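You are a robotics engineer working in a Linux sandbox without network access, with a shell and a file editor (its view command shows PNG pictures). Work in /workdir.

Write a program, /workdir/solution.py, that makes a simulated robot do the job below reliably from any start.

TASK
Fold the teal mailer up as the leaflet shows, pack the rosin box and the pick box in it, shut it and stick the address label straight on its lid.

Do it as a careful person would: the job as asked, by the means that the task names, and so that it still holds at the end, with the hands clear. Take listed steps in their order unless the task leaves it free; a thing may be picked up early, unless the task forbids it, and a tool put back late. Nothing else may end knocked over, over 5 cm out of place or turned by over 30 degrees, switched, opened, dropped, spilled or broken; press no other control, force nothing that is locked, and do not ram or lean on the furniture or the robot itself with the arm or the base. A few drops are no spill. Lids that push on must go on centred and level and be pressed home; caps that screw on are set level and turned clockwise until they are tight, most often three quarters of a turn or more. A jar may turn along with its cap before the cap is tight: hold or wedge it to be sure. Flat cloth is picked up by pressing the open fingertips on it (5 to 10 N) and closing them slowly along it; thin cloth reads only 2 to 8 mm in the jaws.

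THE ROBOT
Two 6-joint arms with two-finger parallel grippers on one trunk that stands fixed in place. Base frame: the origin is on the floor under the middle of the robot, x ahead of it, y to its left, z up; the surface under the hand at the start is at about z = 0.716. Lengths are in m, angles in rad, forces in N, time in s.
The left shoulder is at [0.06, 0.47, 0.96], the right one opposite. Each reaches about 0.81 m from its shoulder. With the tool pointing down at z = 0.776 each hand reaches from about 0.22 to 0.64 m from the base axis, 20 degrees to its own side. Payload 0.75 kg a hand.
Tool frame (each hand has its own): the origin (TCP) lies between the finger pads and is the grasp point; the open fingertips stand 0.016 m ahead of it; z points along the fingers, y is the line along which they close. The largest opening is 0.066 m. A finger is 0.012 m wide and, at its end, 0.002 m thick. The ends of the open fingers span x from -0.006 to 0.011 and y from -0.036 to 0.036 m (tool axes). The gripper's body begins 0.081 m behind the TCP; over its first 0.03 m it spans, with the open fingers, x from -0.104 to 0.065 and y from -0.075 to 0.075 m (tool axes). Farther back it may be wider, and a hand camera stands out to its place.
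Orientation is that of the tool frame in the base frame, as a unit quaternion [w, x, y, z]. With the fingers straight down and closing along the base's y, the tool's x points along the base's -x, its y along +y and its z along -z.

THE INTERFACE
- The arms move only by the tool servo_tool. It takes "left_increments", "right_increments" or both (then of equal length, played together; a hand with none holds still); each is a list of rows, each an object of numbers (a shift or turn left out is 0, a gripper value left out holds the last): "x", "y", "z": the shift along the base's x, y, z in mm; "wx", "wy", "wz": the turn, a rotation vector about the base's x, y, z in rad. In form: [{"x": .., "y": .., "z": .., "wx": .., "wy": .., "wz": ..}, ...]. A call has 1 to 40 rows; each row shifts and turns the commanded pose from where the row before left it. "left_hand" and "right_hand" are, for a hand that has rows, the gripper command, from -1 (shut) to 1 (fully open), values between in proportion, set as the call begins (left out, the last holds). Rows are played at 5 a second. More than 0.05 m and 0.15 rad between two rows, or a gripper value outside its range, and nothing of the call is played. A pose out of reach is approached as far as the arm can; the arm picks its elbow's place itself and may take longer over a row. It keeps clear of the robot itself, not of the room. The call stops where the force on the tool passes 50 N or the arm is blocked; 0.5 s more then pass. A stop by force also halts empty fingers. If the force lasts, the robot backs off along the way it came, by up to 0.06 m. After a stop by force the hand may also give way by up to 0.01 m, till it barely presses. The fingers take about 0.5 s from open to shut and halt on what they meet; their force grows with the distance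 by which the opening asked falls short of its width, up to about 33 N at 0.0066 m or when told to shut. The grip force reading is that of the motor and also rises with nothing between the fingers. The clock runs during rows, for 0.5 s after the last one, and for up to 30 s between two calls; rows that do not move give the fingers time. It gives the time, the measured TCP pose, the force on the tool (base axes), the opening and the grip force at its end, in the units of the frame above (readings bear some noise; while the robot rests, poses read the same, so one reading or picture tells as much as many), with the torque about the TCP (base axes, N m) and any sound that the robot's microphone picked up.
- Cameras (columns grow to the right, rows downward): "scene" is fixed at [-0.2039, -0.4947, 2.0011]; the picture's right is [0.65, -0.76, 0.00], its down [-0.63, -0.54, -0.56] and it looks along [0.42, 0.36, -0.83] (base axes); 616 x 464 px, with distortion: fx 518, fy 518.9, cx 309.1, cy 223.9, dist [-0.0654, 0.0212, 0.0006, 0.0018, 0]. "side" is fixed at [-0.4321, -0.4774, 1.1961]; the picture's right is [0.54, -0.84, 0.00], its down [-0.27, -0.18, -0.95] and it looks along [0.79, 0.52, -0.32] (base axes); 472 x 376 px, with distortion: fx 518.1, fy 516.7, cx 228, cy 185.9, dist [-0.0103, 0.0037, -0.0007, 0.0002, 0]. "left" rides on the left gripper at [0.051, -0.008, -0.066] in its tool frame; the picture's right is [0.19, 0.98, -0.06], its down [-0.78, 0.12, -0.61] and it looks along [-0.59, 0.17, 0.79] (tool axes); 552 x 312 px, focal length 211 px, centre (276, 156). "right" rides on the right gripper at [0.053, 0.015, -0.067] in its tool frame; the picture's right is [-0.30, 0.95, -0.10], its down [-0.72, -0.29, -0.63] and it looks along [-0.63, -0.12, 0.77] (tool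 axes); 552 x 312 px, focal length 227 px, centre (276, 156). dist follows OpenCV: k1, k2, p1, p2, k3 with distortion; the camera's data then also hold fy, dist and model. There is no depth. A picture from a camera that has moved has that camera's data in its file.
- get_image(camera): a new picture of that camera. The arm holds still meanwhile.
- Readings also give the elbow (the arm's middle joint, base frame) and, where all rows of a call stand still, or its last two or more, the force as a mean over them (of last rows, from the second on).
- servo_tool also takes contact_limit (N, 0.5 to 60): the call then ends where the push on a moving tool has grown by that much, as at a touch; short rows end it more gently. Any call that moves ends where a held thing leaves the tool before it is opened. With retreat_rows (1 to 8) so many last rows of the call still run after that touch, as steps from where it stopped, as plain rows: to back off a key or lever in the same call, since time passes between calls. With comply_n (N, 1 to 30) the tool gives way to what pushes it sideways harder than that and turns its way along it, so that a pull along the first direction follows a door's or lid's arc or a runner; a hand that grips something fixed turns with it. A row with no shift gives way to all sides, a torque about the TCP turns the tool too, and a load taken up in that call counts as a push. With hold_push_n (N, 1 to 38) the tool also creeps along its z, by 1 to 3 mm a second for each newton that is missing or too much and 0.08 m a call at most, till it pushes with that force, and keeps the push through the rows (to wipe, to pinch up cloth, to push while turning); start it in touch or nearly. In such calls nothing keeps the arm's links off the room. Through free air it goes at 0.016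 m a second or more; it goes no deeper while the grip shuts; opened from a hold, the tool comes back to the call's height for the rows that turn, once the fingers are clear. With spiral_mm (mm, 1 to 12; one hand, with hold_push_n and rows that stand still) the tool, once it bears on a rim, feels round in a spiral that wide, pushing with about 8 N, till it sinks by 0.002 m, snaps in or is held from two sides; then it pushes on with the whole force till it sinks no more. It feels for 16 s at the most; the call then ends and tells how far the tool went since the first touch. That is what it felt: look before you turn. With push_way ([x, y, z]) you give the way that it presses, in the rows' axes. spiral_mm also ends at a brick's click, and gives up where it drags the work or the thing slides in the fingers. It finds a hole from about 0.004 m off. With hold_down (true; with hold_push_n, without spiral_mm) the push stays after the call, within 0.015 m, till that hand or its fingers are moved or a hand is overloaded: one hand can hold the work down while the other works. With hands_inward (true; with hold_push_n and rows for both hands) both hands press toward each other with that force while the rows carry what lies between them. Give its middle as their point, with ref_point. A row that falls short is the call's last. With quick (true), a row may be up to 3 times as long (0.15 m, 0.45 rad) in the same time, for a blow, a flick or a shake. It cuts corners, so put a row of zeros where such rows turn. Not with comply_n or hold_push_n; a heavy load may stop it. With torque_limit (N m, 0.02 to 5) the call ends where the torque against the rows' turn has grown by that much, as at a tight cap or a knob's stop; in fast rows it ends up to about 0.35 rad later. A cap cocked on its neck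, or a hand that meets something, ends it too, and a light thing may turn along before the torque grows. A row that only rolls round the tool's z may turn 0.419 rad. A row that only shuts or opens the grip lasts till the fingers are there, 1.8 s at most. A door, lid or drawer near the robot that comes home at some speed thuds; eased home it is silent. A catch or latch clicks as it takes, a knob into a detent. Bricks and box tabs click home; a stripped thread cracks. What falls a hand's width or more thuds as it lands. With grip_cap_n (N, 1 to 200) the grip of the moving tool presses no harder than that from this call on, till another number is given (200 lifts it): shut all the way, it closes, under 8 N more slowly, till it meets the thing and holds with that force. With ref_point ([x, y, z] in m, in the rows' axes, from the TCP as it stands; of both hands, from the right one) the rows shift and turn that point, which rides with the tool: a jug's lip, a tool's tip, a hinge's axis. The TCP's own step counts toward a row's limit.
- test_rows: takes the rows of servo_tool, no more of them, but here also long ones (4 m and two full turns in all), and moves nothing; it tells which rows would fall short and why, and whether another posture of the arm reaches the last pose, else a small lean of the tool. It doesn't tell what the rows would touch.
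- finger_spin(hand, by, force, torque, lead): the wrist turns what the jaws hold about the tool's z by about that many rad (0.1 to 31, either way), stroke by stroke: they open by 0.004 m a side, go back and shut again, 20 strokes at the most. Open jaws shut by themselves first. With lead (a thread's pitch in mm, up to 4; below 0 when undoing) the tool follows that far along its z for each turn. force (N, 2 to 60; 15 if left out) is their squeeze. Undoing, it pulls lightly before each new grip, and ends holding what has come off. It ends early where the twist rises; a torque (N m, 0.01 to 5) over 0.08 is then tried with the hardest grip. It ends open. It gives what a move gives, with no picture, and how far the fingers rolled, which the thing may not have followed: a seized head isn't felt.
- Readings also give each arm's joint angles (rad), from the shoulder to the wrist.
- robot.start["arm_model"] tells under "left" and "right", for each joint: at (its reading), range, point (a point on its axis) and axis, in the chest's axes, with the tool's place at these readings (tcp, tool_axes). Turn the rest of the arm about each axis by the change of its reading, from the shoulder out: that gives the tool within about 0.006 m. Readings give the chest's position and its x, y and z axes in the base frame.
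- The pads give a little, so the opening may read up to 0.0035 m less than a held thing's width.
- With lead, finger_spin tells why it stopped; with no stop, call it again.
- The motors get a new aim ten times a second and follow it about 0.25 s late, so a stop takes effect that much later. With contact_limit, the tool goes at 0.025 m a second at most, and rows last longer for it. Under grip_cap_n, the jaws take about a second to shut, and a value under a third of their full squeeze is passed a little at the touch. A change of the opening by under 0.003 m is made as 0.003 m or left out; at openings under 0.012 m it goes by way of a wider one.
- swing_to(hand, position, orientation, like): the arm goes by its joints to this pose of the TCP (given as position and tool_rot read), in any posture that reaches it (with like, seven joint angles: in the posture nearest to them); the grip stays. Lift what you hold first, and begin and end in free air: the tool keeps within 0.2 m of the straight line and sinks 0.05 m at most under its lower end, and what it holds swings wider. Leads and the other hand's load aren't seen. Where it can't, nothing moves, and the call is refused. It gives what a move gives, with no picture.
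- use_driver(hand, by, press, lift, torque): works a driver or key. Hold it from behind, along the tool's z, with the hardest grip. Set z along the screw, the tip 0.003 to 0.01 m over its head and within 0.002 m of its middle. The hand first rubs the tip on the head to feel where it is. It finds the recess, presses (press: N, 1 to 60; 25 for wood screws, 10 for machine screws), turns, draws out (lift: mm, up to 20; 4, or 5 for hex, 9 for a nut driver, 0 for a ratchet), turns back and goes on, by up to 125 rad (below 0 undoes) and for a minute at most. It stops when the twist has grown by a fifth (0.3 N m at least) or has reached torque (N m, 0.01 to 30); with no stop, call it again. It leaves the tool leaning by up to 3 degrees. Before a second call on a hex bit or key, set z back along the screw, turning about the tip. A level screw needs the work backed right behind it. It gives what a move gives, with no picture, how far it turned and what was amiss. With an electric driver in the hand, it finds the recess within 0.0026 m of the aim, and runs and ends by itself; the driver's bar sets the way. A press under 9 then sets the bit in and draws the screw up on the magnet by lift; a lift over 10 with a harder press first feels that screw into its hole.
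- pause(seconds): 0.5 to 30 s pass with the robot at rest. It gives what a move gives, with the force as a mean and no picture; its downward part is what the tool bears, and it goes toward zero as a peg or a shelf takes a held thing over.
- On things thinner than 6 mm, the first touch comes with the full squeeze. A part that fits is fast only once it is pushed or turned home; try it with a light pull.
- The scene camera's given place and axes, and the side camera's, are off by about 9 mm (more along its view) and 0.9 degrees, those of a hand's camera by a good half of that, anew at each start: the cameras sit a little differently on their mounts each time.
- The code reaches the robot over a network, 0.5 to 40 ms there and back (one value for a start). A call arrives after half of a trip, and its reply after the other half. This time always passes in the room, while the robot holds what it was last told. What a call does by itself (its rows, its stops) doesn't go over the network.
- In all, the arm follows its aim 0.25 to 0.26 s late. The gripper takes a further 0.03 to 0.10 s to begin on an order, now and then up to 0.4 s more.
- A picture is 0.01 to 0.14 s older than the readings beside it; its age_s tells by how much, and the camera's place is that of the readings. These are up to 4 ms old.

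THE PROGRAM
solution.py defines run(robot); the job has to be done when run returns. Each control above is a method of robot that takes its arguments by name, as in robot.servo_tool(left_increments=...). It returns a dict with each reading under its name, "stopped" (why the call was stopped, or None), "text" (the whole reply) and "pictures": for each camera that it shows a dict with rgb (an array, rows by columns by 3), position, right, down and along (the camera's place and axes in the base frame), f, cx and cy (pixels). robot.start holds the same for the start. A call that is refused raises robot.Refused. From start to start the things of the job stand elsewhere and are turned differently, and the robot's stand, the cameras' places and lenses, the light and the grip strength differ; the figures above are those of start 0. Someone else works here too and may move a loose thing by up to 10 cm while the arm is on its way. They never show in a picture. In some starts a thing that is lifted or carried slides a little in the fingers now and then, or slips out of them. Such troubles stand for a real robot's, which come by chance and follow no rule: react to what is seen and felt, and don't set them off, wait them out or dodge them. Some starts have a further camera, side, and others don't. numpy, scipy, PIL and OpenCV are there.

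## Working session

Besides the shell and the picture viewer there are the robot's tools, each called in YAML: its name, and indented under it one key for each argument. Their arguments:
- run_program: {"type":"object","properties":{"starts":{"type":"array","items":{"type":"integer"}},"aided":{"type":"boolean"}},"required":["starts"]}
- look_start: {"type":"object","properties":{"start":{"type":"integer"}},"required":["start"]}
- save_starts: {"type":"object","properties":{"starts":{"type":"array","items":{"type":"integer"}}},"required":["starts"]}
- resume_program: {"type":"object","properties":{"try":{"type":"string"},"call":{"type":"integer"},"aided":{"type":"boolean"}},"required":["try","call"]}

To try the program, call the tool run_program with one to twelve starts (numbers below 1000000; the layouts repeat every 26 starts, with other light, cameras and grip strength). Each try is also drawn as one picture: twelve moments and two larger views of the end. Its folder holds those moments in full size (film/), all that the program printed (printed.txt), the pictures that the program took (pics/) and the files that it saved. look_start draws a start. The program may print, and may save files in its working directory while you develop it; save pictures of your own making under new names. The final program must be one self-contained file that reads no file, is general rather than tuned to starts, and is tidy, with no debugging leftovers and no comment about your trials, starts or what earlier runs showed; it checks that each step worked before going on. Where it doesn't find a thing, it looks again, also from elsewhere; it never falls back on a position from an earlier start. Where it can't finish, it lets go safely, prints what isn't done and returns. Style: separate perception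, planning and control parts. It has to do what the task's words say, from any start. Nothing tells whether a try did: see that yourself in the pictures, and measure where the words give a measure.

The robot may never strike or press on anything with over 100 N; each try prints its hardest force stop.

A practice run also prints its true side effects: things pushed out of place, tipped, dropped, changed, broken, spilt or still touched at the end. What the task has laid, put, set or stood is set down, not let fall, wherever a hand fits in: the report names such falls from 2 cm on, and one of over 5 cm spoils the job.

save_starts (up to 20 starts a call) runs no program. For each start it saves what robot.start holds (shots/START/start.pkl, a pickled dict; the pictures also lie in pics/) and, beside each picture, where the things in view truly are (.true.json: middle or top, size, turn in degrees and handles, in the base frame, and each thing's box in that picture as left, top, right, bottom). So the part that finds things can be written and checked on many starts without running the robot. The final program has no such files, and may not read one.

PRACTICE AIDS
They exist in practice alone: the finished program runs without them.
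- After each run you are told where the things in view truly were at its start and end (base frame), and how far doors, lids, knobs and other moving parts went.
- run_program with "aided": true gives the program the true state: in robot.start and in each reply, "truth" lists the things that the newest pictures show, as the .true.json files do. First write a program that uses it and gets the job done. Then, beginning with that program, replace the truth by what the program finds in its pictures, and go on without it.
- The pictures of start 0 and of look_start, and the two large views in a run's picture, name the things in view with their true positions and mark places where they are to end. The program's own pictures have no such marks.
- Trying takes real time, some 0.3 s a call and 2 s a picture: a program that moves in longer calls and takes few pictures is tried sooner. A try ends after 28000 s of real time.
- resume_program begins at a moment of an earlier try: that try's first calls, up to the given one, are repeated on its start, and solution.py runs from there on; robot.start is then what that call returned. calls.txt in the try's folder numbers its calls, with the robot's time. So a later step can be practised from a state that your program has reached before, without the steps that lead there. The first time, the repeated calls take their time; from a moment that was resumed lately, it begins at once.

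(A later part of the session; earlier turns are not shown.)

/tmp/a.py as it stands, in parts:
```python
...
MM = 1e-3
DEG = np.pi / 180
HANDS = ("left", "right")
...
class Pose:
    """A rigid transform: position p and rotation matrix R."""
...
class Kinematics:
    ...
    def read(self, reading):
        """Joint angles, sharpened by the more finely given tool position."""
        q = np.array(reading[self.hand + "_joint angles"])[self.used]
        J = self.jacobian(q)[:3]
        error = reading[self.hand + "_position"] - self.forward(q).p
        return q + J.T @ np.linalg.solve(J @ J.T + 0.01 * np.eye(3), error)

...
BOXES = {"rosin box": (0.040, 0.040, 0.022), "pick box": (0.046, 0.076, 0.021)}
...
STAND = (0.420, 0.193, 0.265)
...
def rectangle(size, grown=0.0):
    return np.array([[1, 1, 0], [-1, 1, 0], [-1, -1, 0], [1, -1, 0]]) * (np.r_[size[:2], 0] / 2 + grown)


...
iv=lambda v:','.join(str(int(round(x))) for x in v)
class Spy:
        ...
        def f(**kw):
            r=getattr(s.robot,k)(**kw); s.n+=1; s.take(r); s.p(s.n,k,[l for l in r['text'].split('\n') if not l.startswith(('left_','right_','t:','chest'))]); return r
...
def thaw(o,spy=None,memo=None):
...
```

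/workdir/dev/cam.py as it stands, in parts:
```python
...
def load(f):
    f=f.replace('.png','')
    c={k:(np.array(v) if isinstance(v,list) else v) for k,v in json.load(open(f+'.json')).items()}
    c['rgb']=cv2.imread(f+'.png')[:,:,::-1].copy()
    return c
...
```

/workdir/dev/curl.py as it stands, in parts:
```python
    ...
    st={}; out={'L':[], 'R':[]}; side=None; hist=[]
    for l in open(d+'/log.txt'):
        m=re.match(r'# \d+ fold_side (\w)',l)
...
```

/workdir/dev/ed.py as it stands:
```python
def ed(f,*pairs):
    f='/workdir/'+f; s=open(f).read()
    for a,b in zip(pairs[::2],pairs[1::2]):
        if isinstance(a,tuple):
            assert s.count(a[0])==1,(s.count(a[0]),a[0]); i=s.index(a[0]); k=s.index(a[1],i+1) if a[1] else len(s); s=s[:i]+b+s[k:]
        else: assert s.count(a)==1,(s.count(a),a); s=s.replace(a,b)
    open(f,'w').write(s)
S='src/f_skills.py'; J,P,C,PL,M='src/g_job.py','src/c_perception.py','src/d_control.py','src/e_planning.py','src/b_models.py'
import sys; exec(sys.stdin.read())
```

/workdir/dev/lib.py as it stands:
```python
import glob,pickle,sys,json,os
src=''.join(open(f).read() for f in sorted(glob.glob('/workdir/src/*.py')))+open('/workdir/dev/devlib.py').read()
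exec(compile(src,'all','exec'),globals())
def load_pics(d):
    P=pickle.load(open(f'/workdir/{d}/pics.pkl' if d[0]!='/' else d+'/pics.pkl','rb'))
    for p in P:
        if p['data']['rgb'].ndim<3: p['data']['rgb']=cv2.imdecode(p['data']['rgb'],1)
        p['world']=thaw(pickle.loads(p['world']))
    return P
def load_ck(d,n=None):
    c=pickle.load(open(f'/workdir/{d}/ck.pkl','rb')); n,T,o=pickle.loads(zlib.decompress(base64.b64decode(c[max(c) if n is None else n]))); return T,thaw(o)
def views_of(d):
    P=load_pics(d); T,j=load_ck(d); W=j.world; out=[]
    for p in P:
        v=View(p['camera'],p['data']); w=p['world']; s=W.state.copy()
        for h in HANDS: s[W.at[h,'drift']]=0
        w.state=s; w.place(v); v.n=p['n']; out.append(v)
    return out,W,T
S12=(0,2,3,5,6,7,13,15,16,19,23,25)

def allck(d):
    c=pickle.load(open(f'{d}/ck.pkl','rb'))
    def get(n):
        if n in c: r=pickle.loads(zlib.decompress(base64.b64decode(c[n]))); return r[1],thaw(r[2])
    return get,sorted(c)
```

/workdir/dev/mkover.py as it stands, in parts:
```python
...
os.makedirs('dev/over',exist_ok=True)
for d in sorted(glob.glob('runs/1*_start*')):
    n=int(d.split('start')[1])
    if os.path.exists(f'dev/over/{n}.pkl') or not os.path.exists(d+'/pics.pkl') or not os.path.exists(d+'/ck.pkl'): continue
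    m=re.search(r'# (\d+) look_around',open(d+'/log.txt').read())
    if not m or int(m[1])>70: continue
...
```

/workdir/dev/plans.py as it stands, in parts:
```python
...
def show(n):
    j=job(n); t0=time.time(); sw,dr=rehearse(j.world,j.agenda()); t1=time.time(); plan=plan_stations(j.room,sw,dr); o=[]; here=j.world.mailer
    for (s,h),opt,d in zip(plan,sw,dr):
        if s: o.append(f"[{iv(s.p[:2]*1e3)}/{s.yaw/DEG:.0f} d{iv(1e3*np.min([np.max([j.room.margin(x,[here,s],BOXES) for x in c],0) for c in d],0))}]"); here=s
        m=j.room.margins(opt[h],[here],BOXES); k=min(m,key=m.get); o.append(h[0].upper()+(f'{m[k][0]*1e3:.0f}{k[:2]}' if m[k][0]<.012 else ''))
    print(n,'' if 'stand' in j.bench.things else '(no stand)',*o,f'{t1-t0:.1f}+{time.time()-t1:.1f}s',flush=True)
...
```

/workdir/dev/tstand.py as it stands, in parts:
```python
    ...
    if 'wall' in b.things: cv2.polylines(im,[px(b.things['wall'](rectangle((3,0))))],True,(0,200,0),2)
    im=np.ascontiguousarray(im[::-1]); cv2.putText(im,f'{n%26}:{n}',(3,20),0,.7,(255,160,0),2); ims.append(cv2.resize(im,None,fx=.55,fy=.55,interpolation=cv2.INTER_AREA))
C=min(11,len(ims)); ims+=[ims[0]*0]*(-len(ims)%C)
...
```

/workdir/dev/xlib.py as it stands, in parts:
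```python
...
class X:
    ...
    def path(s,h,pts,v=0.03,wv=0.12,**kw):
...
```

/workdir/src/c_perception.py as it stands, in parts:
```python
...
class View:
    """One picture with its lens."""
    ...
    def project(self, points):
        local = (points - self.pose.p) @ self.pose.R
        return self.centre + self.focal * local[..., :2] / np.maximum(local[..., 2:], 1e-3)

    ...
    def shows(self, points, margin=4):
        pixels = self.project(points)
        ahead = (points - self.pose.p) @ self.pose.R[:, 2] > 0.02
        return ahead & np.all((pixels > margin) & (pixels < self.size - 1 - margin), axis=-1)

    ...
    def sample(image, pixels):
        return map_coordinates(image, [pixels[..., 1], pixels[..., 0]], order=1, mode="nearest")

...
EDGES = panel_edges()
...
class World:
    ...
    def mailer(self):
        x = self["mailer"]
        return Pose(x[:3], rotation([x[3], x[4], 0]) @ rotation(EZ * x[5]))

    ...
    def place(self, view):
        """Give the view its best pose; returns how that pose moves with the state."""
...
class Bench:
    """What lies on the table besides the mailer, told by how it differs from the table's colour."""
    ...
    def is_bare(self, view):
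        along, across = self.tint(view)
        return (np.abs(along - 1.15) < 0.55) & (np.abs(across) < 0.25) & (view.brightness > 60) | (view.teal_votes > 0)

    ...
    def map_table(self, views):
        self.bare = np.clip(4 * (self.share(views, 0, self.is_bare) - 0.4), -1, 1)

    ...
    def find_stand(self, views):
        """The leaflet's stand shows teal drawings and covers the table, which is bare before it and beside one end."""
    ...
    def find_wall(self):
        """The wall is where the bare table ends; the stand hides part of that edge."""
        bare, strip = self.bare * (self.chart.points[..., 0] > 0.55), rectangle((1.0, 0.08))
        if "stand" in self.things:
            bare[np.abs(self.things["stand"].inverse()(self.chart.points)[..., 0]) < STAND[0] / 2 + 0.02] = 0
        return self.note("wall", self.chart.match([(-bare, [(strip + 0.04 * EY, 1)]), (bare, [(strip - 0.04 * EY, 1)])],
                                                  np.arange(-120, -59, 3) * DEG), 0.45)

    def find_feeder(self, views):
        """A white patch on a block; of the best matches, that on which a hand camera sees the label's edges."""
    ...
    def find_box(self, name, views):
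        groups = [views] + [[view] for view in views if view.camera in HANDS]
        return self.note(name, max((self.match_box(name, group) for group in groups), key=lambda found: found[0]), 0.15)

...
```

```bash
cd /workdir && sed -n 1,92p src/c_perception.py && sed -n 405,646p src/c_perception.py
```

```text
# ======================================================================================
# Perception
# ======================================================================================

class View:
    """One picture with its lens."""

    def __init__(self, camera, data):
        self.camera = camera
        self.rgb = cv2.GaussianBlur(np.asarray(data["rgb"], np.float32), (0, 0), 0.7)
        self.focal = np.array([data["f"], data.get("fy", data["f"])], float)
        self.centre = np.array([data["cx"], data["cy"]], float)
        if "dist" in data:
            lens = np.array([[self.focal[0], 0, self.centre[0]], [0, self.focal[1], self.centre[1]], [0, 0, 1]])
            self.rgb = cv2.undistort(self.rgb, lens, np.asarray(data["dist"], float))
        u, _, vt = np.linalg.svd(np.c_[data["right"], data["down"], data["along"]])
        self.stated = Pose(data["position"], u @ vt)
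        self.pose = self.stated
        self.size = np.array(self.rgb.shape[1::-1])

    def project(self, points):
        local = (points - self.pose.p) @ self.pose.R
        return self.centre + self.focal * local[..., :2] / np.maximum(local[..., 2:], 1e-3)

    def rays(self, pixels):
        flat = (np.asarray(pixels, float) - self.centre) / self.focal
        return np.concatenate([flat, np.ones_like(flat[..., :1])], axis=-1) @ self.pose.R.T

    def on_level(self, pixels, height):
        rays = self.rays(pixels)
        return self.pose.p + rays * (height - self.pose.p[2]) / np.minimum(rays[..., 2:], -1e-3)

    def shows(self, points, margin=4):
        pixels = self.project(points)
        ahead = (points - self.pose.p) @ self.pose.R[:, 2] > 0.02
        return ahead & np.all((pixels > margin) & (pixels < self.size - 1 - margin), axis=-1)

    def across(self, points, tangents, outwards):
        """Pixels of edge points, the edges' outward normals there, and pixels per metre along these."""
        pixels = self.project(points)
        along = unit(self.project(points + 1e-4 * tangents) - pixels)
        normals = np.c_[along[:, 1], -along[:, 0]]
        normals *= np.where(np.sum((self.project(points + 1e-4 * outwards) - pixels) * normals, 1) < 0, -1, 1)[:, None]
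        slopes = np.stack([np.sum((self.project(points + 1e-5 * e) - pixels) * normals, 1) / 1e-5
                           for e in (EX, EY, EZ)], axis=1)
        return pixels, normals, slopes

    def silhouette(self, outlines):
        """A mask, at half the picture's size, of these convex outlines."""
        mask = np.zeros(self.rgb[::2, ::2].shape[:2], np.uint8)
        for corners in outlines:
            depth = (corners - self.pose.p) @ self.pose.R[:, 2] - 0.01
            if depth.min() < 0:
                after, beyond = np.roll(corners, -1, axis=0), np.roll(depth, -1)
                cuts = corners + (after - corners) * (depth / (depth - beyond + 1e-12))[:, None]
                corners = np.vstack([corners[depth > 0], cuts[depth * beyond < 0]])
            if len(corners):
                cv2.fillConvexPoly(mask, cv2.convexHull((8 * self.project(corners)).astype(np.int32)), 1, shift=4)
        return mask

    @staticmethod
    def sample(image, pixels):
        return map_coordinates(image, [pixels[..., 1], pixels[..., 0]], order=1, mode="nearest")

    @cached_property
    def brightness(self):
        return self.rgb.max(axis=2)

    @cached_property
    def teal_excess(self):
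        return self.rgb @ np.float32([-1, 0.65, 0.35])

    @cached_property
    def tealness(self):
        return self.teal_excess / (self.teal_excess + 2 * self.rgb[..., 0] + 30)

    @cached_property
    def teal_votes(self):
        """1 where the card shows, -1 where the table or the like does, 0 where the dark robot may hide either."""
        return (self.tealness > 0.12).astype(np.float32) - ((self.tealness < -0.03) & (self.brightness > 80))

    @cached_property
    def teal_shares(self):
        beside_deck = self.silhouette([rectangle(DECK) + DECK[2] * EZ]) == 0
        return beside_deck * self.teal_votes[::2, ::2] / (np.sum(self.teal_votes > 0) / 4 + 500)

    @cached_property
    def chroma(self):
        return -np.diff(np.log(self.rgb + 4), axis=2)


def find_steps(view, pixels, normals, reach, signal, inside, outside):


class Chart:
    """A grid of cells in the x-y plane of a pose, onto which pictures are laid."""

    def __init__(self, pose, reach, cell):
        self.cell = cell
        self.xs, self.ys = (np.arange(-round(r / cell), round(r / cell) + 1) * cell for r in reach)
        self.points = pose(np.stack(np.meshgrid(self.xs, self.ys, 0), axis=-1)[:, :, 0])

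    @staticmethod
    def level(height):
        return Chart(Pose([0.45, 0, height]), (0.5, 0.76), 4 * MM)

    def lay(self, view, image):
        return view.sample(image.astype(np.float32), view.project(self.points)) * view.shows(self.points)

    def edges(self, view):
        """How plainly the picture's colour steps along x, and along y."""
        colours = np.array([self.lay(view, channel) for channel in np.moveaxis(np.sqrt(view.rgb), 2, 0)])
        steps = np.linalg.norm(np.gradient(colours, axis=(2, 1)), axis=1) * view.shows(self.points, 8)
        return np.clip(steps - steps[::-1], 0, 1) ** 0.5

    def match(self, layers, yaws):
        """The best score and pose of a pattern; each layer pairs evidence with weighted outlines."""
        half = int(max(np.abs(outline).max() for _, parts in layers for outline, _ in parts) * 1.42 / self.cell)
        best = (-np.inf, None)
        for yaw in yaws:
            scores = 1
            for evidence, parts in layers:
                shape = np.zeros((2 * half + 1,) * 2, np.float32)
                for outline, weight in parts:
                    corners = (outline @ rotation(EZ * yaw).T)[:, :2] / self.cell + half
                    cv2.fillConvexPoly(shape, np.round(corners * 16).astype(np.int32), weight, shift=4)
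                fits = cv2.filter2D(evidence.astype(np.float32), -1, shape / shape[shape > 0].sum(), borderType=cv2.BORDER_CONSTANT)
                scores *= np.maximum(fits, 0) ** (1 / len(layers))
            _, score, _, (column, line) = cv2.minMaxLoc(scores)
            if score > best[0]:
                best = score, Pose(self.points[line, column], rotation(EZ * yaw))
        return best


def locate_blank(world, views):
    """A score and the rough pose of the flat blank: its shape matched to the teal seen on the table."""
    chart = Chart.level(world.table + CARD)
    evidence = sum(chart.lay(view, view.teal_votes) for view in views)
    return chart.match([(evidence, [(panel.outline, 1) for panel in PANELS.values()])], np.arange(-180, 180, 3) * DEG)


def fit_rectangle(views, guess, size, play, reach, turns):
    """The level rectangle near the guess whose sides show best in the pictures.

    Its size may differ by the share play. Gives its pose, its size and how plain its weakest side is.
    """
    best = (-np.inf,)
    for turn in turns:
        frame = guess.turned(turn)
        chart = Chart(frame, np.array(size[:2]) / 2 + reach, 1 * MM)
        edges = np.mean([chart.edges(view) for view in views], axis=0)
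        found = []
        for axis, (places, others) in enumerate(((chart.xs, chart.ys), (chart.ys, chart.xs))):
            profile = np.compress(np.abs(others) < 0.45 * size[1 - axis], edges[axis], axis).mean(axis=axis)
            pairs = np.sqrt(profile * profile[:, None] + 1e-6) * (np.abs((places - places[:, None]) / size[axis] - 1) <= play)
            pairs *= np.exp(-((places + places[:, None]) / 0.045) ** 2)
            sides = list(np.unravel_index(pairs.argmax(), pairs.shape))
            found.append((pairs.max(), places[sides].mean(), np.ptp(places[sides]), profile[sides].min()))
        scores, middle, sides, plain = np.array(found).T
        if scores.sum() > best[0]:
            best = scores.sum(), frame * Pose([*middle, 0]), sides, plain.min()
    return best[1:]


def trace_rectangle(views, guess, size, play):
    """fit_rectangle from coarse to fine."""
    guess, sides, _ = fit_rectangle(views, guess, size, play, 16 * MM, np.arange(-21, 22, 3) * DEG)
    return fit_rectangle(views, guess, sides, 0.06, 4 * MM, np.arange(-3, 3.1, 0.5) * DEG)


class Bench:
    """What lies on the table besides the mailer, told by how it differs from the table's colour."""

    def __init__(self, world, views):
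        """The views show the flat blank; the table's colour in each camera is taken from around it."""
        self.world = world
        self.things = {}    # poses of the middles of their footprints
        self.chart, self.bare = Chart.level(world.table), None
        ring = world.mailer(EDGES[1] + 20 * MM * EDGES[3])
        samples = {}
        for view in views:
            column, line = view.project(ring[view.shows(ring)]).astype(int).T
            samples.setdefault(view.camera, []).extend(view.chroma[line, column][view.teal_votes[line, column] < 0])
        self.wood = {camera: np.median(found, axis=0) for camera, found in samples.items() if len(found) > 20}

    def tint(self, view):
        """Each pixel's colour along the table's (1 = the same) and across it."""
        wood = self.wood[view.camera]
        return view.chroma @ wood / (wood @ wood), view.chroma @ [wood[1], -wood[0]] / (wood @ wood)

    def share(self, views, height, test):
        """For each cell at this height above the table: the share of the pictures in which it passes the test."""
        chart = Chart.level(self.world.table + height)
        passed, seen = 0, 0.5
        for view in views:
            if view.camera in self.wood:
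                passes = test(view)
                passed, seen = passed + chart.lay(view, passes), seen + chart.lay(view, passes | (view.brightness > 75))
        return passed / seen

    def is_bare(self, view):
        along, across = self.tint(view)
        return (np.abs(along - 1.15) < 0.55) & (np.abs(across) < 0.25) & (view.brightness > 60) | (view.teal_votes > 0)

    def is_white(self, view):
        return (self.tint(view)[0] < 0.6) & (view.rgb.min(axis=2) > 120) & (view.tealness < 0.08)

    def is_red(self, view):
        redder, yellower = np.moveaxis(view.chroma - self.wood[view.camera], 2, 0)
        return (redder > 0.25) & (redder > yellower + 0.3) & (view.brightness > 50)

    def is_yellow(self, view):
        redder, yellower = np.moveaxis(view.chroma - self.wood[view.camera], 2, 0)
        return (yellower - 1.5 * redder > 0.25) & (yellower > -0.1) & (view.brightness > 70) & (view.tealness < 0)

    def map_table(self, views):
        self.bare = np.clip(4 * (self.share(views, 0, self.is_bare) - 0.4), -1, 1)

    def note(self, name, found, least):
        score, pose = found
        if score > least:
            self.things[name] = pose
        return score > least

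    def find_stand(self, views):
        """The leaflet's stand shows teal drawings and covers the table, which is bare before it and beside one end."""
        drawings = cv2.dilate(np.float32(self.share(views, 0.05, lambda view: view.teal_votes > 0) > 0.08), np.ones((15, 15)))
        width, depth, rim = *STAND[:2], 0.03
        front = [(rectangle((width, rim)) - (depth - inside * rim) / 2 * EY, inside) for inside in (1, -1)]
        ends = [[(rectangle((rim, 0.8 * depth)) + [side * (width - inside * rim) / 2, -0.1 * depth, 0], inside)
                 for inside in (1, -1)] for side in (1, -1)]
        whole = [(rectangle(STAND), 1)]
        found = [self.chart.match([(drawings, whole), *[(-self.bare, parts) for parts in (whole, front, end)]],
                                  np.arange(-130, -49, 2) * DEG) for end in ends]
        return self.note("stand", max(found, key=lambda each: each[0]), 0.5)

    def find_wall(self):
        """The wall is where the bare table ends; the stand hides part of that edge."""
        bare, strip = self.bare * (self.chart.points[..., 0] > 0.55), rectangle((1.0, 0.08))
        if "stand" in self.things:
            bare[np.abs(self.things["stand"].inverse()(self.chart.points)[..., 0]) < STAND[0] / 2 + 0.02] = 0
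        return self.note("wall", self.chart.match([(-bare, [(strip + 0.04 * EY, 1)]), (bare, [(strip - 0.04 * EY, 1)])],
                                                  np.arange(-120, -59, 3) * DEG), 0.45)

    def find_feeder(self, views):
        """A white patch on a block; of the best matches, that on which a hand camera sees the label's edges."""
        white, found = self.share(views, FEEDER[2], self.is_white), []
        for _ in range(3):
            score, pose = self.chart.match([(-self.bare, [(rectangle(FEEDER, 0.025), -1), (rectangle(FEEDER), 1)]),
                                            (white, [(rectangle(FEEDER, 0.04), -0.15), (LABEL_ON_FEEDER(rectangle(LABEL)), 1)])],
                                           np.arange(-180, 180, 4) * DEG)
            label = pose * LABEL_ON_FEEDER
            plain = max(trace_rectangle([view], label, LABEL, 0.08)[2] for view in views if view.camera in HANDS)
            found.append(((score + plain) / 2, pose))
            white *= np.linalg.norm((self.chart.points - label.p)[..., :2], axis=2) > 0.08
        return self.note("feeder", max(found, key=lambda each: each[0]), 0.45)

    def match_box(self, name, views):
        """A box shows coloured ends with a white band between them, and table or card around it."""
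        size = BOXES[name]
        top, band = rectangle(size), rectangle(size) * [1, BOX_BAND, 1]
        ring, rim = rectangle(size, 0.03), (rectangle(size, 0.006), 0)
        colour, white, bare = (self.share(views, size[2], test)
                               for test in (self.is_red if name == "rosin box" else self.is_yellow, self.is_white, self.is_bare))
        return self.chart.match([(colour, [(ring, -0.2), rim, (top, 1), (band, 0)]), (white, [(ring, -0.2), rim, (band, 1)]),
                                 (bare, [(ring, 1), rim])], np.arange(0, 180, 10) * DEG)

    def find_box(self, name, views):
        groups = [views] + [[view] for view in views if view.camera in HANDS]
        return self.note(name, max((self.match_box(name, group) for group in groups), key=lambda found: found[0]), 0.15)

    def follow_box(self, name, views):
        """Notice if views that were not aimed at a box plainly show that it has been shifted."""
        score, pose = self.match_box(name, views)
        if name in self.things and 25 * MM < np.linalg.norm(pose.p - self.things[name].p) < 120 * MM:
            self.note(name, (score, pose), 0.35)

    def spot_box(self, name, view, guess):
        """A score and the pose of a box's top near the guess, turned any way: by its edges and those of its paler band."""
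        width, length = np.array(BOXES[name][:2]) / (2 * MM)
        strokes = [(0, x, y) for x in (-1, 1) for y in (-0.4, 0.4)] + [(1, 0, y) for y in (-1, -BOX_BAND, BOX_BAND, 1)]
        red, warmth, found = self.is_red(view), view.chroma.sum(axis=2), []
        for turn in np.arange(-90, 90, 6) * DEG:
            chart = Chart(guess.turned(turn), (0.1, 0.1), 2 * MM)
            sides, ends = chart.edges(view) + 0.25 * ~view.shows(chart.points, 8)
            lines = (cv2.dilate(cv2.blur(sides, (1, int(length / 2))), np.ones((1, 3))),
                     cv2.dilate(cv2.blur(ends, (int(0.9 * width), 1)), np.ones((3, 1))))
            scores = np.mean([shift(np.abs(lines[axis]) ** 0.5, (y * length / 2, x * width / 2), order=0)
                              for axis, x, y in strokes], axis=0) ** 2
            scores *= (cv2.blur(chart.lay(view, red), (17, 17)) > 0.03) == (name == "rosin box")
            band = cv2.blur(chart.lay(view, warmth), (13, 3))
            paler = band < np.maximum(*[shift(band, (end * 0.35 * length, 0), order=0) for end in (1, -1)])
            scores *= np.where(paler, 1, 0.6)
            least_turn = wrap(turn, np.pi / 2) if width == length else turn
            found.append((scores.max(), Pose(chart.points.reshape(-1, 3)[scores.argmax()], guess.turned(least_turn).R)))
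        return max(found, key=lambda each: each[0])

    def trace_box(self, name, view):
        """Sharpen a box's pose from a close view. Returns whether it is there."""
        lift = BOXES[name][2] * EZ
        score, top = self.spot_box(name, view, self.things[name].shifted(lift))
        top = fit_rectangle([view], top, BOXES[name], 0.12, 7 * MM, np.arange(-6, 6.1, 1) * DEG)[0]
        return self.note(name, (score, top.shifted(-lift)), 0.65)

    def packed(self, name):
        """Whether the box lies between the mailer's walls, clear of where the lid's flaps go."""
        if name not in self.things or self.world.creases["front"] < 45 * DEG:
            return False
        corners = (self.world.mailer.inverse() * self.things[name])(rectangle(BOXES[name]))
        return bool(np.all(np.abs(corners[:, :2]) < [78 * MM, 52 * MM]))

    def shows_label(self, view, pose):
        return Chart(pose, np.array(LABEL) / 2, 2 * MM).lay(view, self.is_white(view)).mean() > 0.15

    def trace_label(self, views):
        """Sharpen the feeder's pose, height included, from close views of the label on it."""
        guess = self.things["feeder"] * LABEL_ON_FEEDER
        chart = Chart(Pose(guess.p), (0.16, 0.16), 2 * MM)
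        white = np.mean([chart.lay(view, self.is_white(view)) for view in views], axis=0)
        score, found = chart.match([(white, [(rectangle(LABEL, 0.015), -0.7), (rectangle(LABEL), 1)])],
                                   guess.yaw + np.arange(-45, 46, 3) * DEG)
        if not self.note("feeder", (score, found * LABEL_ON_FEEDER.inverse()), 0.4):
            found = guess
        fits = [trace_rectangle([view], found, LABEL, 0.08) for view in views]
        weight = 0.05 * np.outer(EZ, EZ)
        pull = weight @ guess.p
        for view, (pose, _, _) in zip(views, fits):
            sight = unit(pose.p - view.pose.p)
            across = np.eye(3) - np.outer(sight, sight)
            weight, pull = weight + across, pull + across @ pose.p
        label = Pose(np.linalg.solve(weight, pull), fits[0][0].toward(fits[-1][0], 0.5).R)
        return self.note("feeder", (min(plain for _, _, plain in fits), label * LABEL_ON_FEEDER.inverse()), 0.55)
```

```bash
cd /workdir && cat src/g_job.py
```

```text
# ======================================================================================
# The job
# ======================================================================================

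CALIBRATION = (Place(40, 50, 170, fore=-5, twist=90), Place(30, -10, 130, out=15, twist=63), Place(10, 40, 110),
               Place(115, 10, 70, out=25), Place(120, -50, 75, fore=-10, twist=-59), Place(100, -40, 60, out=10),
               Place(110, 60, 65, out=30, twist=90), Place(120, 0, 90, out=-5, twist=121),
               Place(100, -20, 200, out=10, fore=12, twist=100))
OVERLOOK = (Place(200, -45, 210), Place(350, -45, 210), Place(500, -65, 210))
TRIES = 5

# What shows that a step worked: the degrees at which its creases usually rest and by how much they may fall short,
# the number of tabs that have clicked home by then, and the box that is in the mailer.
# A step that was cut short is done again, unless it can be done only once and has worked all the same.
# The step that lays the label also names the grip by which it is taken.
Step = namedtuple("Step", "words skill hands creases short clicks box once grip", defaults=({}, 0, 0, None, False, None))


class Job(Handling):
    def __init__(self, robot):
        world = World(robot.start)
        super().__init__(world, Arms(robot, world))
        self.done = 0

    def agenda(self):
        """The steps that are still to do, in the leaflet's order."""
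        things = self.bench.things if self.bench else {}
        takers = {name: [plan_box_grip(self.room, name, things[name])[1]] if name in things else HANDS for name in BOXES}
        nearer = "left" if "feeder" in things and things["feeder"].p[1] > 0 else "right"
        labeller, grip = plan_label_grip(self.room, things["feeder"])[1:] if "feeder" in things else (nearer, LABEL_GRIPS[0])
        by_straight_ears = [side for side in HANDS if self.angle(side + " back ear") < 20] or HANDS
        return [
            Step("raise the back wall", "raise_back_wall", by_straight_ears, {"back": 41}, 16, once=True),
            Step("raise the front wall", "raise_front_wall", HANDS, {"front": 41}, 16, once=True),
            Step("fold the back wall", "fold_back_wall", HANDS, {"back": 90}, 11),
            Step("fold the front wall", "fold_front_wall", HANDS, {"front": 89}, 11),
            *[Step(f"fold the {side} ears in", "fold_ears", [side], {f"{side} front ear": 94, f"{side} back ear": 94}, 35)
              for side in HANDS],
            *[Step(f"roll the {side} side wall in", "fold_side", [side],
                   {f"{side} {part}": 90 for part in ("outer", "top", "inner")}, 20, clicks, once=True)
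              for side, clicks in zip(HANDS, (2, 4))],
            *[Step(f"pack the {name}", "pack", takers[name], box=name, once=True) for name in BOX_SEATS],
            Step("fold the tuck flap", "fold_tuck", HANDS, {"tuck": 56}, 18),
            *[Step(f"fold the lid's {side} wing", "fold_wing", [side], {f"{side} wing": 94}, 16) for side in HANDS[::-1]],
            Step("shut the lid", "shut_lid", HANDS, {"lid": 91}, 8),
            Step("find the label", "find_label", [nearer]),
            Step("lay the label on the lid", "lay_label", [labeller], grip=grip),
            Step("press the label down", "press_label", [OTHER[labeller]]),
            Step("see that the label is straight", "check_label", [OTHER[labeller]]),
        ][self.done:]

    # ---- looking -----------------------------------------------------------------------

    def tour(self, hand, hands, places):
        """A picture from each of the places that the hand can reach."""
        for place in places:
            try:
                hands.fly(hand, place, opening=66)
            except Trouble:
                continue
            yield self.arms.look(hand)
        self.ahead().fly(hand, ASIDE)

    def overlook(self):
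        """Pictures of the whole table."""
        views = [view for hand in HANDS for view in self.tour(hand, self.ahead(), OVERLOOK)]
        return views + [self.arms.look(camera) for camera in self.world.fixed]

    def calibrate(self):
        """Learn the errors of arms and cameras from views of the flat blank. Gives the widest of these views."""
        world, arms = self.world, self.arms
        arms.move({hand: self.ahead().poses(hand, [ASIDE]) for hand in HANDS}, free=True)
        views = [arms.look(camera) for camera in (*world.fixed, *HANDS)]
        score, pose = locate_blank(world, views)
        if score <= 0.5:
            score, pose = locate_blank(world, self.overlook())
        self.check(score > 0.5, "the mailer is not in sight")
        world.assume_mailer(pose, 12 * MM, 0.05)
        wide = {view.camera: view for view in views}
        for camera in world.fixed:
            world.see_mailer(wide[camera])
        over = self.ahead(*np.clip(pose([0, 0.03, 0])[:2], (0.32, -0.08), (0.37, 0.06)))
        for hand in HANDS:
            for count, view in enumerate(self.tour(hand, over, CALIBRATION)):
                if count < 2:
                    world.see_fingers(view)
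                good, sought = world.see_mailer(view, 0.45)
                if good < 0.45 * sought:
                    self.survey(hand)
                wide[hand] = view
        return list(wide.values())

    def look_around(self, earlier=()):
        """Find the things on the table from above."""
        bench, views = self.bench, self.overlook()
        bench.map_table([*views, *earlier])
        if earlier:
            bench.find_stand(views)
            bench.find_wall()
        bench.find_feeder(views)
        for name in self.loose_boxes():
            bench.find_box(name, views)

    def loose_boxes(self):
        return [step.box for step in self.agenda() if step.box]

    def prepare(self):
        views = self.calibrate()
        self.bench = Bench(self.world, views)
        self.look_around(views)

    # ---- making room -------------------------------------------------------------------

    def clear_boxes(self, busy):
        """Carry the boxes out of the work area. Returns whether any lay in it."""
        things = self.bench.things
        grips = {name: plan_box_grip(self.room, name, things[name]) for name in self.loose_boxes()
                 if name in things and busy.query(things[name].p[:2])[0] < np.hypot(*BOXES[name][:2]) / 2 + 0.025}
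        for name in sorted(grips, key=lambda name: -grips[name][0]):
            hand = grips[name][1]
            self.take_box(hand, name)
            spot = plan_parking(self.room, self.bench, busy, name, hand, things[name]) or things[name]
            self.move_box(hand, spot)
            things[name] = spot
        return bool(grips)

    def make_room(self, steps, failures):
        """Clear the boxes away and slide the mailer until the first of the steps has room. Gives the hand for it."""
        if any(self.angle(side + " outer") > 25 and not self.stands(side) for side in HANDS):
            return steps[0].hands[0]   # a half-rolled side leaves its hand no place to slide the mailer by
        sweeps, drags = rehearse(self.world, steps)
        for _ in range(5):
            plan = plan_stations(self.room, sweeps, drags, failures)
            station, hand = plan[0]
            if (station or not steps[0].box) and self.clear_boxes(work_area(self.world, plan, sweeps)) and not station:
                self.park()
            if not station:
                break
            for goal in plan_slide(self.room, station):
                self.drag(goal)
        return hand

    # ---- doing the steps ---------------------------------------------------------------

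    def back_off(self):
        """Set down what is held, let go, and draw the hands out the way that they point; a hand that holds the mailer goes last."""
        for hand, (frame, width) in list(self.carried.items()):
            with suppress(Trouble):
                if abs(self.grip(hand, 0) - width) < 5:
                    self.arms.move({hand: self.world.tip(hand).shifted(40 * MM * EZ)}, carrying=True)
                    self.move_box(hand, frame)
        self.carried.clear()
        for hand in sorted(HANDS, key=self.force):
            tip = self.world.tip(hand)
            clear = tip.shifted(10 * MM * EZ - 75 * MM * tip.R[:, 2])
            with suppress(Trouble):
                self.arms.move({hand: [tip, tip.shifted(4 * MM * EZ), clear]}, speed=0.06,
                               grip={hand: self.world.opening[hand] + 22 * MM}, grip_cap_n=200)
            with suppress(Trouble):
                self.ahead().fly(hand, ASIDE, opening=66)

    def inspect(self, step):
        """Look whether the step has had its effect. Gives the pictures."""
        self.expect(step.creases, 4)
        doubtful = step.creases and not 0 < step.clicks <= self.clicks()
        views = self.survey(*HANDS, guesses=[{name: share * angle for name, angle in step.creases.items()}
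                                             for share in (0.05, 0.55) if doubtful])
        for name, angle in step.creases.items():
            self.check(self.angle(name) > angle - step.short, f"the {name} crease is at {self.angle(name):.0f} degrees")
        self.check(self.clicks() >= step.clicks, "a tab has not clicked into its slot")
        self.check(not step.box or self.bench.packed(step.box), f"the {step.box} is not in the mailer")
        return views

    def recover(self, step, begun):
        """Get clear and take stock after some trouble. Returns whether the step can count as done."""
        self.back_off()
        with suppress(Trouble):
            self.survey(*HANDS, guesses=[step.creases] * begun)
        try:
            self.look_around()
            self.park()
            return begun and bool(self.inspect(step)) and step.once
        except Trouble:
            return False

    def do_next_step(self):
        begun = False
        for failures in range(TRIES):
            steps = self.agenda()
            try:
                hand = self.make_room(steps, failures)
                begun = True
                self.perform(steps[0], hand)
                views = self.inspect(steps[0])
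                for name in set(self.loose_boxes()) - {steps[0].box}:
                    self.bench.follow_box(name, views)
                break
            except Trouble as trouble:
                print(f"A try to {steps[0].words} went wrong: {trouble}.")
                if self.recover(steps[0], begun):
                    break
                self.check(failures + 1 < TRIES, f"no try to {steps[0].words} has worked")
        self.done += 1

    def work(self):
        self.prepare()
        while self.agenda():
            self.do_next_step()


def run(robot):
    job = Job(robot)
    try:
        job.work()
        print("Done: the mailer is folded, packed, shut and labelled.")
    except (Trouble, robot.Refused) as trouble:
        job.back_off()
        print(f"Stopped: {trouble}. Not done: {', '.join(step.words for step in job.agenda())}.")
```

```bash
cd /workdir && cat > /tmp/t.py <<'E'
exec(open('/workdir/dev/lib.py').read())
for n in sorted([int(f[:-4]) for f in os.listdir('dev/over')]):
    V,b,T=pickle.load(open(f'dev/over/{n}.pkl','rb')); b=thaw(b)
    if n>=260: print(n,{k:np.round(v,2).tolist() for k,v in b.wood.items()})
V,b,T=pickle.load(open(f'dev/over/276.pkl','rb')); b=thaw(b)
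ims=[]
for c,d,p,R in V:
    rgb=cv2.imdecode(d['rgb'],1)
    v=View(c,{**d,'rgb':rgb}); v.pose=Pose(p,R)
    m=b.is_bare(v) if c in b.wood else np.zeros(rgb.shape[:2],bool)
    im=np.hstack([rgb[...,::-1],np.dstack([m*255]*3).astype('u1')])
    ims.append(cv2.resize(im,(700,200)))
ims+=[ims[0]*0]*(len(ims)%2)
cv2.imwrite('v/a.png',np.vstack([np.hstack(ims[i:i+2]) for i in range(0,len(ims),2)]))
E
python3 /tmp/t.py
```

```text
260 {'scene': [0.25999999046325684, 0.20999999344348907], 'side': [0.25999999046325684, 0.38999998569488525], 'left': [0.23999999463558197, 0.6499999761581421], 'right': [0.33000001311302185, 0.5099999904632568]}
261 {'scene': [0.25, 0.15000000596046448], 'side': [0.3199999928474426, 0.14000000059604645], 'left': [0.3100000023841858, 0.14000000059604645], 'right': [0.3100000023841858, 0.18000000715255737]}
264 {'scene': [0.20000000298023224, 0.6299999952316284], 'side': [0.05000000074505806, 0.5], 'left': [0.1899999976158142, 0.7900000214576721], 'right': [0.1899999976158142, 0.7900000214576721]}
265 {'scene': [0.2199999988079071, 0.47999998927116394], 'side': [0.25999999046325684, 0.2800000011920929], 'left': [0.2199999988079071, 0.41999998688697815], 'right': [0.27000001072883606, 0.46000000834465027]}
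268 {'scene': [0.07000000029802322, 0.009999999776482582], 'side': [0.44999998807907104, 0.2199999988079071], 'left': [0.3799999952316284, 0.3199999928474426], 'right': [0.46000000834465027, 0.44999998807907104]}
269 {'scene': [0.33000001311302185, 0.25999999046325684], 'side': [0.07000000029802322, 0.17000000178813934], 'left': [0.38999998569488525, 0.23999999463558197], 'right': [0.28999999165534973, 0.3400000035762787]}
271 {'scene': [0.33000001311302185, 0.2800000011920929], 'side': [0.33000001311302185, 0.10999999940395355], 'left': [0.28999999165534973, 0.30000001192092896], 'right': [0.33000001311302185, 0.23000000417232513]}
275 {'scene': [0.2800000011920929, 0.6200000047683716], 'side': [0.07000000029802322, 0.10000000149011612], 'left': [0.28999999165534973, 0.699999988079071], 'right': [0.28999999165534973, 0.6100000143051147]}
276 {'scene': [0.07000000029802322, 0.1599999964237213], 'side': [0.15000000596046448, 0.15000000596046448], 'left': [0.3400000035762787, 0.4699999988079071], 'right': [0.3400000035762787, 0.4699999988079071]}
277 {'scene': [0.25, 0.6800000071525574], 'side': [0.14000000059604645, 0.550000011920929], 'left': [0.1899999976158142, 0.5799999833106995], 'right': [0.17000000178813934, 0.7099999785423279]}
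278 {'scene': [0.1599999964237213, 0.23000000417232513], 'side': [0.18000000715255737, 0.2800000011920929], 'left': [0.20000000298023224, 0.3499999940395355], 'right': [0.25999999046325684, 0.1899999976158142]}
283 {'scene': [0.38999998569488525, 0.18000000715255737], 'side': [0.2199999988079071, 0.23000000417232513], 'left': [0.28999999165534973, 0.25999999046325684], 'right': [0.28999999165534973, 0.25999999046325684]}
```

View /workdir/v/a.png

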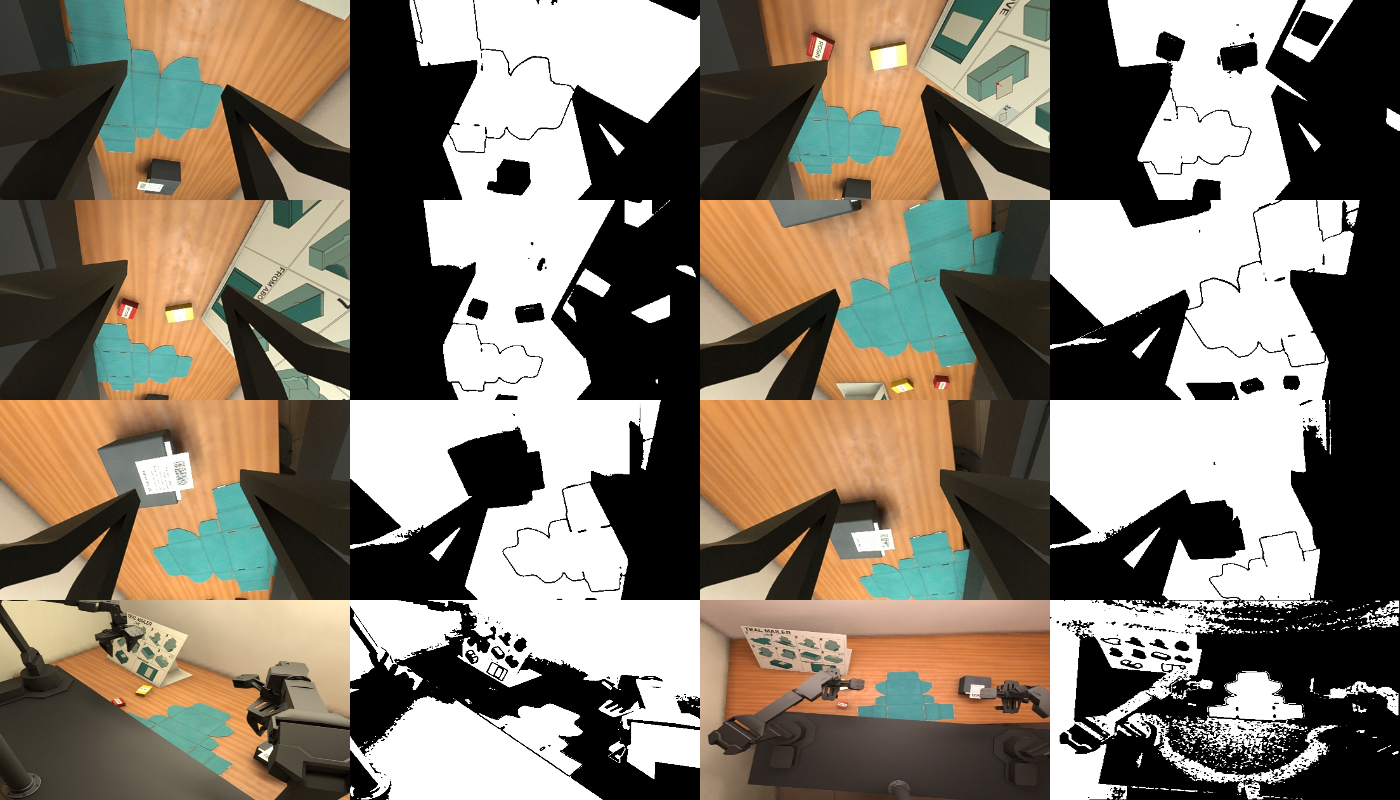

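```bash
cd /workdir && sed -n 106,126p src/c_perception.py && python3 dev/ed.py <<'E'
ed(P,'''        """The views show the flat blank; the table's colour in each camera is taken from around it."""''','''        """The views show the flat blank; the table's colour in each camera is taken from beside those of its edges that show."""''',
'''        ring = world.mailer(EDGES[1] + 20 * MM * EDGES[3])
        samples = {}
        for view in views:
            column, line = view.project(ring[view.shows(ring)]).astype(int).T
''','''        ring, card = (world.mailer(EDGES[1] + out * MM * EDGES[3]) for out in (20, -10))
        samples = {}
        for view in views:
            unhidden = view.shows(ring) & (view.sample(view.teal_votes, view.project(card)) > 0)
            column, line = view.project(ring[unhidden]).astype(int).T
''')
E
cat dev/lib.py | head -60; ls runs/117_start276; ls runs/*/pics.pkl | wc -l
```

```text
def panel_edges(spacing=4 * MM):
    """Samples of the panels' edges: panel index, point, tangent and outward direction."""
    rows = []
    for index, panel in enumerate(PANELS.values()):
        for a, b in zip(panel.outline, np.roll(panel.outline, -1, axis=0)):
            length, tangent = np.linalg.norm(b - a), unit(b - a)
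            rows += [(index, a + along * tangent, tangent, cross(tangent, EZ))
                     for along in np.arange(2.5 * MM, length - 2 * MM, spacing)]
    return tuple(np.array(column) for column in zip(*rows))


EDGES = panel_edges()


def card_points(creases):
    poses = panel_poses(Pose(), creases)
    return np.vstack([poses[name](EDGES[1][EDGES[0] == index]) for index, name in enumerate(PANELS)])


import glob,pickle,sys,json,os
src=''.join(open(f).read() for f in sorted(glob.glob('/workdir/src/*.py')))+open('/workdir/dev/devlib.py').read()
exec(compile(src,'all','exec'),globals())
def load_pics(d):
    P=pickle.load(open(f'/workdir/{d}/pics.pkl' if d[0]!='/' else d+'/pics.pkl','rb'))
    for p in P:
        if p['data']['rgb'].ndim<3: p['data']['rgb']=cv2.imdecode(p['data']['rgb'],1)
        p['world']=thaw(pickle.loads(p['world']))
    return P
def load_ck(d,n=None):
    c=pickle.load(open(f'/workdir/{d}/ck.pkl','rb')); n,T,o=pickle.loads(zlib.decompress(base64.b64decode(c[max(c) if n is None else n]))); return T,thaw(o)
def views_of(d):
    P=load_pics(d); T,j=load_ck(d); W=j.world; out=[]
    for p in P:
        v=View(p['camera'],p['data']); w=p['world']; s=W.state.copy()
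        for h in HANDS: s[W.at[h,'drift']]=0
        w.state=s; w.place(v); v.n=p['n']; out.append(v)
    return out,W,T
S12=(0,2,3,5,6,7,13,15,16,19,23,25)

def allck(d):
    c=pickle.load(open(f'{d}/ck.pkl','rb'))
    def get(n):
        if n in c: r=pickle.loads(zlib.decompress(base64.b64decode(c[n]))); return r[1],thaw(r[2])
    return get,sorted(c)
calls.txt
ck.pkl
film
film.png
log.txt
pics
pics.pkl
printed.txt
solution.py
174
```

```bash
cd /workdir && cat > dev/twood.py <<'E'
# rebuild Bench (wood, table map, things) from the first pictures of runs
exec(open('/workdir/dev/lib.py').read())
seen=set(); ims=[]
for d in sorted(glob.glob('runs/1*_start*')):
    n=int(d.split('start')[1])
    if sys.argv[1:] and str(n) not in sys.argv[1:]: continue
    if n in seen or not os.path.exists(d+'/pics.pkl'): continue
    m=re.search(r'# (\d+) look_around',open(d+'/log.txt').read())
    if not m or int(m[1])>70: continue
    seen.add(n); a=int(m[1]); P=pickle.load(open(d+'/pics.pkl','rb'))
    def view(p,w=None):
        v=View(p['camera'],{**p['data'],'rgb':cv2.imdecode(p['data']['rgb'],1)}); (w or thaw(pickle.loads(p['world']))).place(v); return v
    first=next(p for p in P if p['n']>a); W=thaw(pickle.loads(first['world']))
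    wide={p['camera']:p for p in P if p['n']<=a}
    wide=[view(p,W if c not in HANDS else None) for c,p in wide.items()]
    over=[p for p in P if a<p['n']<=a+14+len(W.fixed)]; vs=[view(p) for p in over]
    b=Bench(W,wide); sc={}
    def note(name,found,least): sc[name]=found[0]; return Bench.note(b,name,found,least)
    b.note=note; b.map_table(vs+wide); b.find_stand(vs); b.find_wall()
    if os.environ.get('ALL'):
        b.find_feeder(vs); [b.find_box(k,vs) for k in BOXES]
    print(n%26,n,' '.join(f"{k[:2]}{iv(v*100)}" for k,v in b.wood.items()),*[f"{k[:5]} {sc[k]:.2f} {iv(p.p[:2]*1e3)}/{p.yaw/DEG:.0f}" for k,p in b.things.items()],flush=True)
    im=cv2.cvtColor(((b.bare+1)*110).astype('u1'),cv2.COLOR_GRAY2BGR)
    px=lambda P:((P[:,:2]-b.chart.points[0,0,:2])/b.chart.cell).round().astype('i4')
    if 'stand' in b.things: cv2.polylines(im,[px(b.things['stand'](rectangle(STAND)))],True,(0,0,255),2)
    if 'wall' in b.things: cv2.polylines(im,[px(b.things['wall'](rectangle((3,0))))],True,(0,200,0),2)
    im=np.ascontiguousarray(im[::-1]); cv2.putText(im,f'{n%26}:{n}',(3,20),0,.7,(255,160,0),2); ims.append(cv2.resize(im,None,fx=.5,fy=.5,interpolation=cv2.INTER_AREA))
C=min(12,len(ims)); ims+=[ims[0]*0]*(-len(ims)%C)
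cv2.imwrite('/workdir/v/a.png',np.vstack([np.hstack(ims[i:i+C]) for i in range(0,len(ims),C)]))
E
time python3 dev/twood.py 2>&1 | tail -26 | cut -c1-170
```

```text
17 95 sc25,43 si24,27 le28,34 ri22,45 stand 1.25 590,516/-78 wall 0.81 866,-176/-81
18 96 sc40,24 si33,21 le32,36 ri28,35 stand 1.21 606,440/-74 wall 0.83 790,-260/-90
19 201 sc42,13 si36,40 le45,23 ri40,22 stand 1.12 758,508/-104 wall 0.89 762,-248/-102
21 203 sc25,36 si22,34 le19,39 ri34,28 stand 1.21 622,504/-86
22 204 sc13,46 si21,46 le15,60 ri22,51 stand 1.26 582,468/-84 wall 0.93 810,-248/-87
24 206 sc25,16 si27,23 le31,20 ri31,25 stand 1.10 638,400/-96
2 210 sc21,23 si23,29 le21,28 ri26,21 stand 1.21 650,288/-116
3 211 sc37,11 si18,17 le31,19 ri31,16 stand 1.20 754,316/-106 wall 0.69 742,-384/-105
6 214 sc22,80 si19,71 le22,79 ri27,90 stand 1.26 526,396/-88 wall 0.88 714,-316/-93
7 215 sc6,53 si12,41 le16,52 ri10,55 stand 1.27 534,460/-88 wall 0.94 774,-264/-84
10 218 sc23,47 si15,72 le20,62 ri25,56 stand 1.18 554,488/-94 wall 0.55 750,-260/-90
12 220 sc28,20 si24,27 le31,18 ri23,19 stand 1.23 546,540/-94 wall 0.94 818,-256/-87
13 221 sc33,30 si20,35 le24,28 ri27,30 stand 1.20 558,552/-76 wall 0.77 866,-124/-78
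14 222 sc9,53 si8,48 le25,60 ri20,56 stand 1.26 750,376/-104 wall 0.81 758,-312/-99
0 260 sc43,54 si33,60 le24,65 ri33,51 stand 1.14 770,352/-104 wall 0.74 794,-192/-105
1 261 sc26,14 si32,15 le31,14 ri31,17 stand 1.23 698,432/-100 wall 0.83 782,-284/-93
4 264 sc20,65 si5,51 le18,79 ri19,79 stand 1.25 538,492/-76 wall 0.94 794,-208/-81
5 265 sc22,49 si26,28 le22,42 ri27,46 stand 1.30 658,372/-90
8 268 sc40,25 si47,25 le38,32 ri46,45 stand 1.20 574,472/-82 wall 0.95 786,-240/-84
9 269 sc33,26 si33,39 le39,25 ri29,34 stand 1.25 582,484/-78 wall 0.88 826,-232/-84
11 271 sc33,28 si33,11 le29,30 ri33,23 stand 1.21 658,428/-96 wall 0.88 750,-296/-99
15 275 sc31,72 si34,80 le29,70 ri29,61 stand 1.08 566,612/-90 wall 0.80 858,-112/-81
16 276 sc37,52 si44,38 le34,47 ri34,47 stand 1.22 558,496/-90 wall 0.85 802,-180/-81
17 277 sc25,68 si14,54 le20,59 ri17,70 stand 1.26 586,520/-78 wall 0.73 866,-168/-81
18 278 sc15,22 si19,30 le20,35 ri26,19 stand 1.19 610,452/-74 wall 0.60 814,-224/-87
23 283 sc39,18 si22,23 le29,26 ri29,26 stand 1.23 746,340/-98 wall 0.83 738,-328/-105
real	2m25.997s
user	2m23.024s
sys	0m2.609s
```

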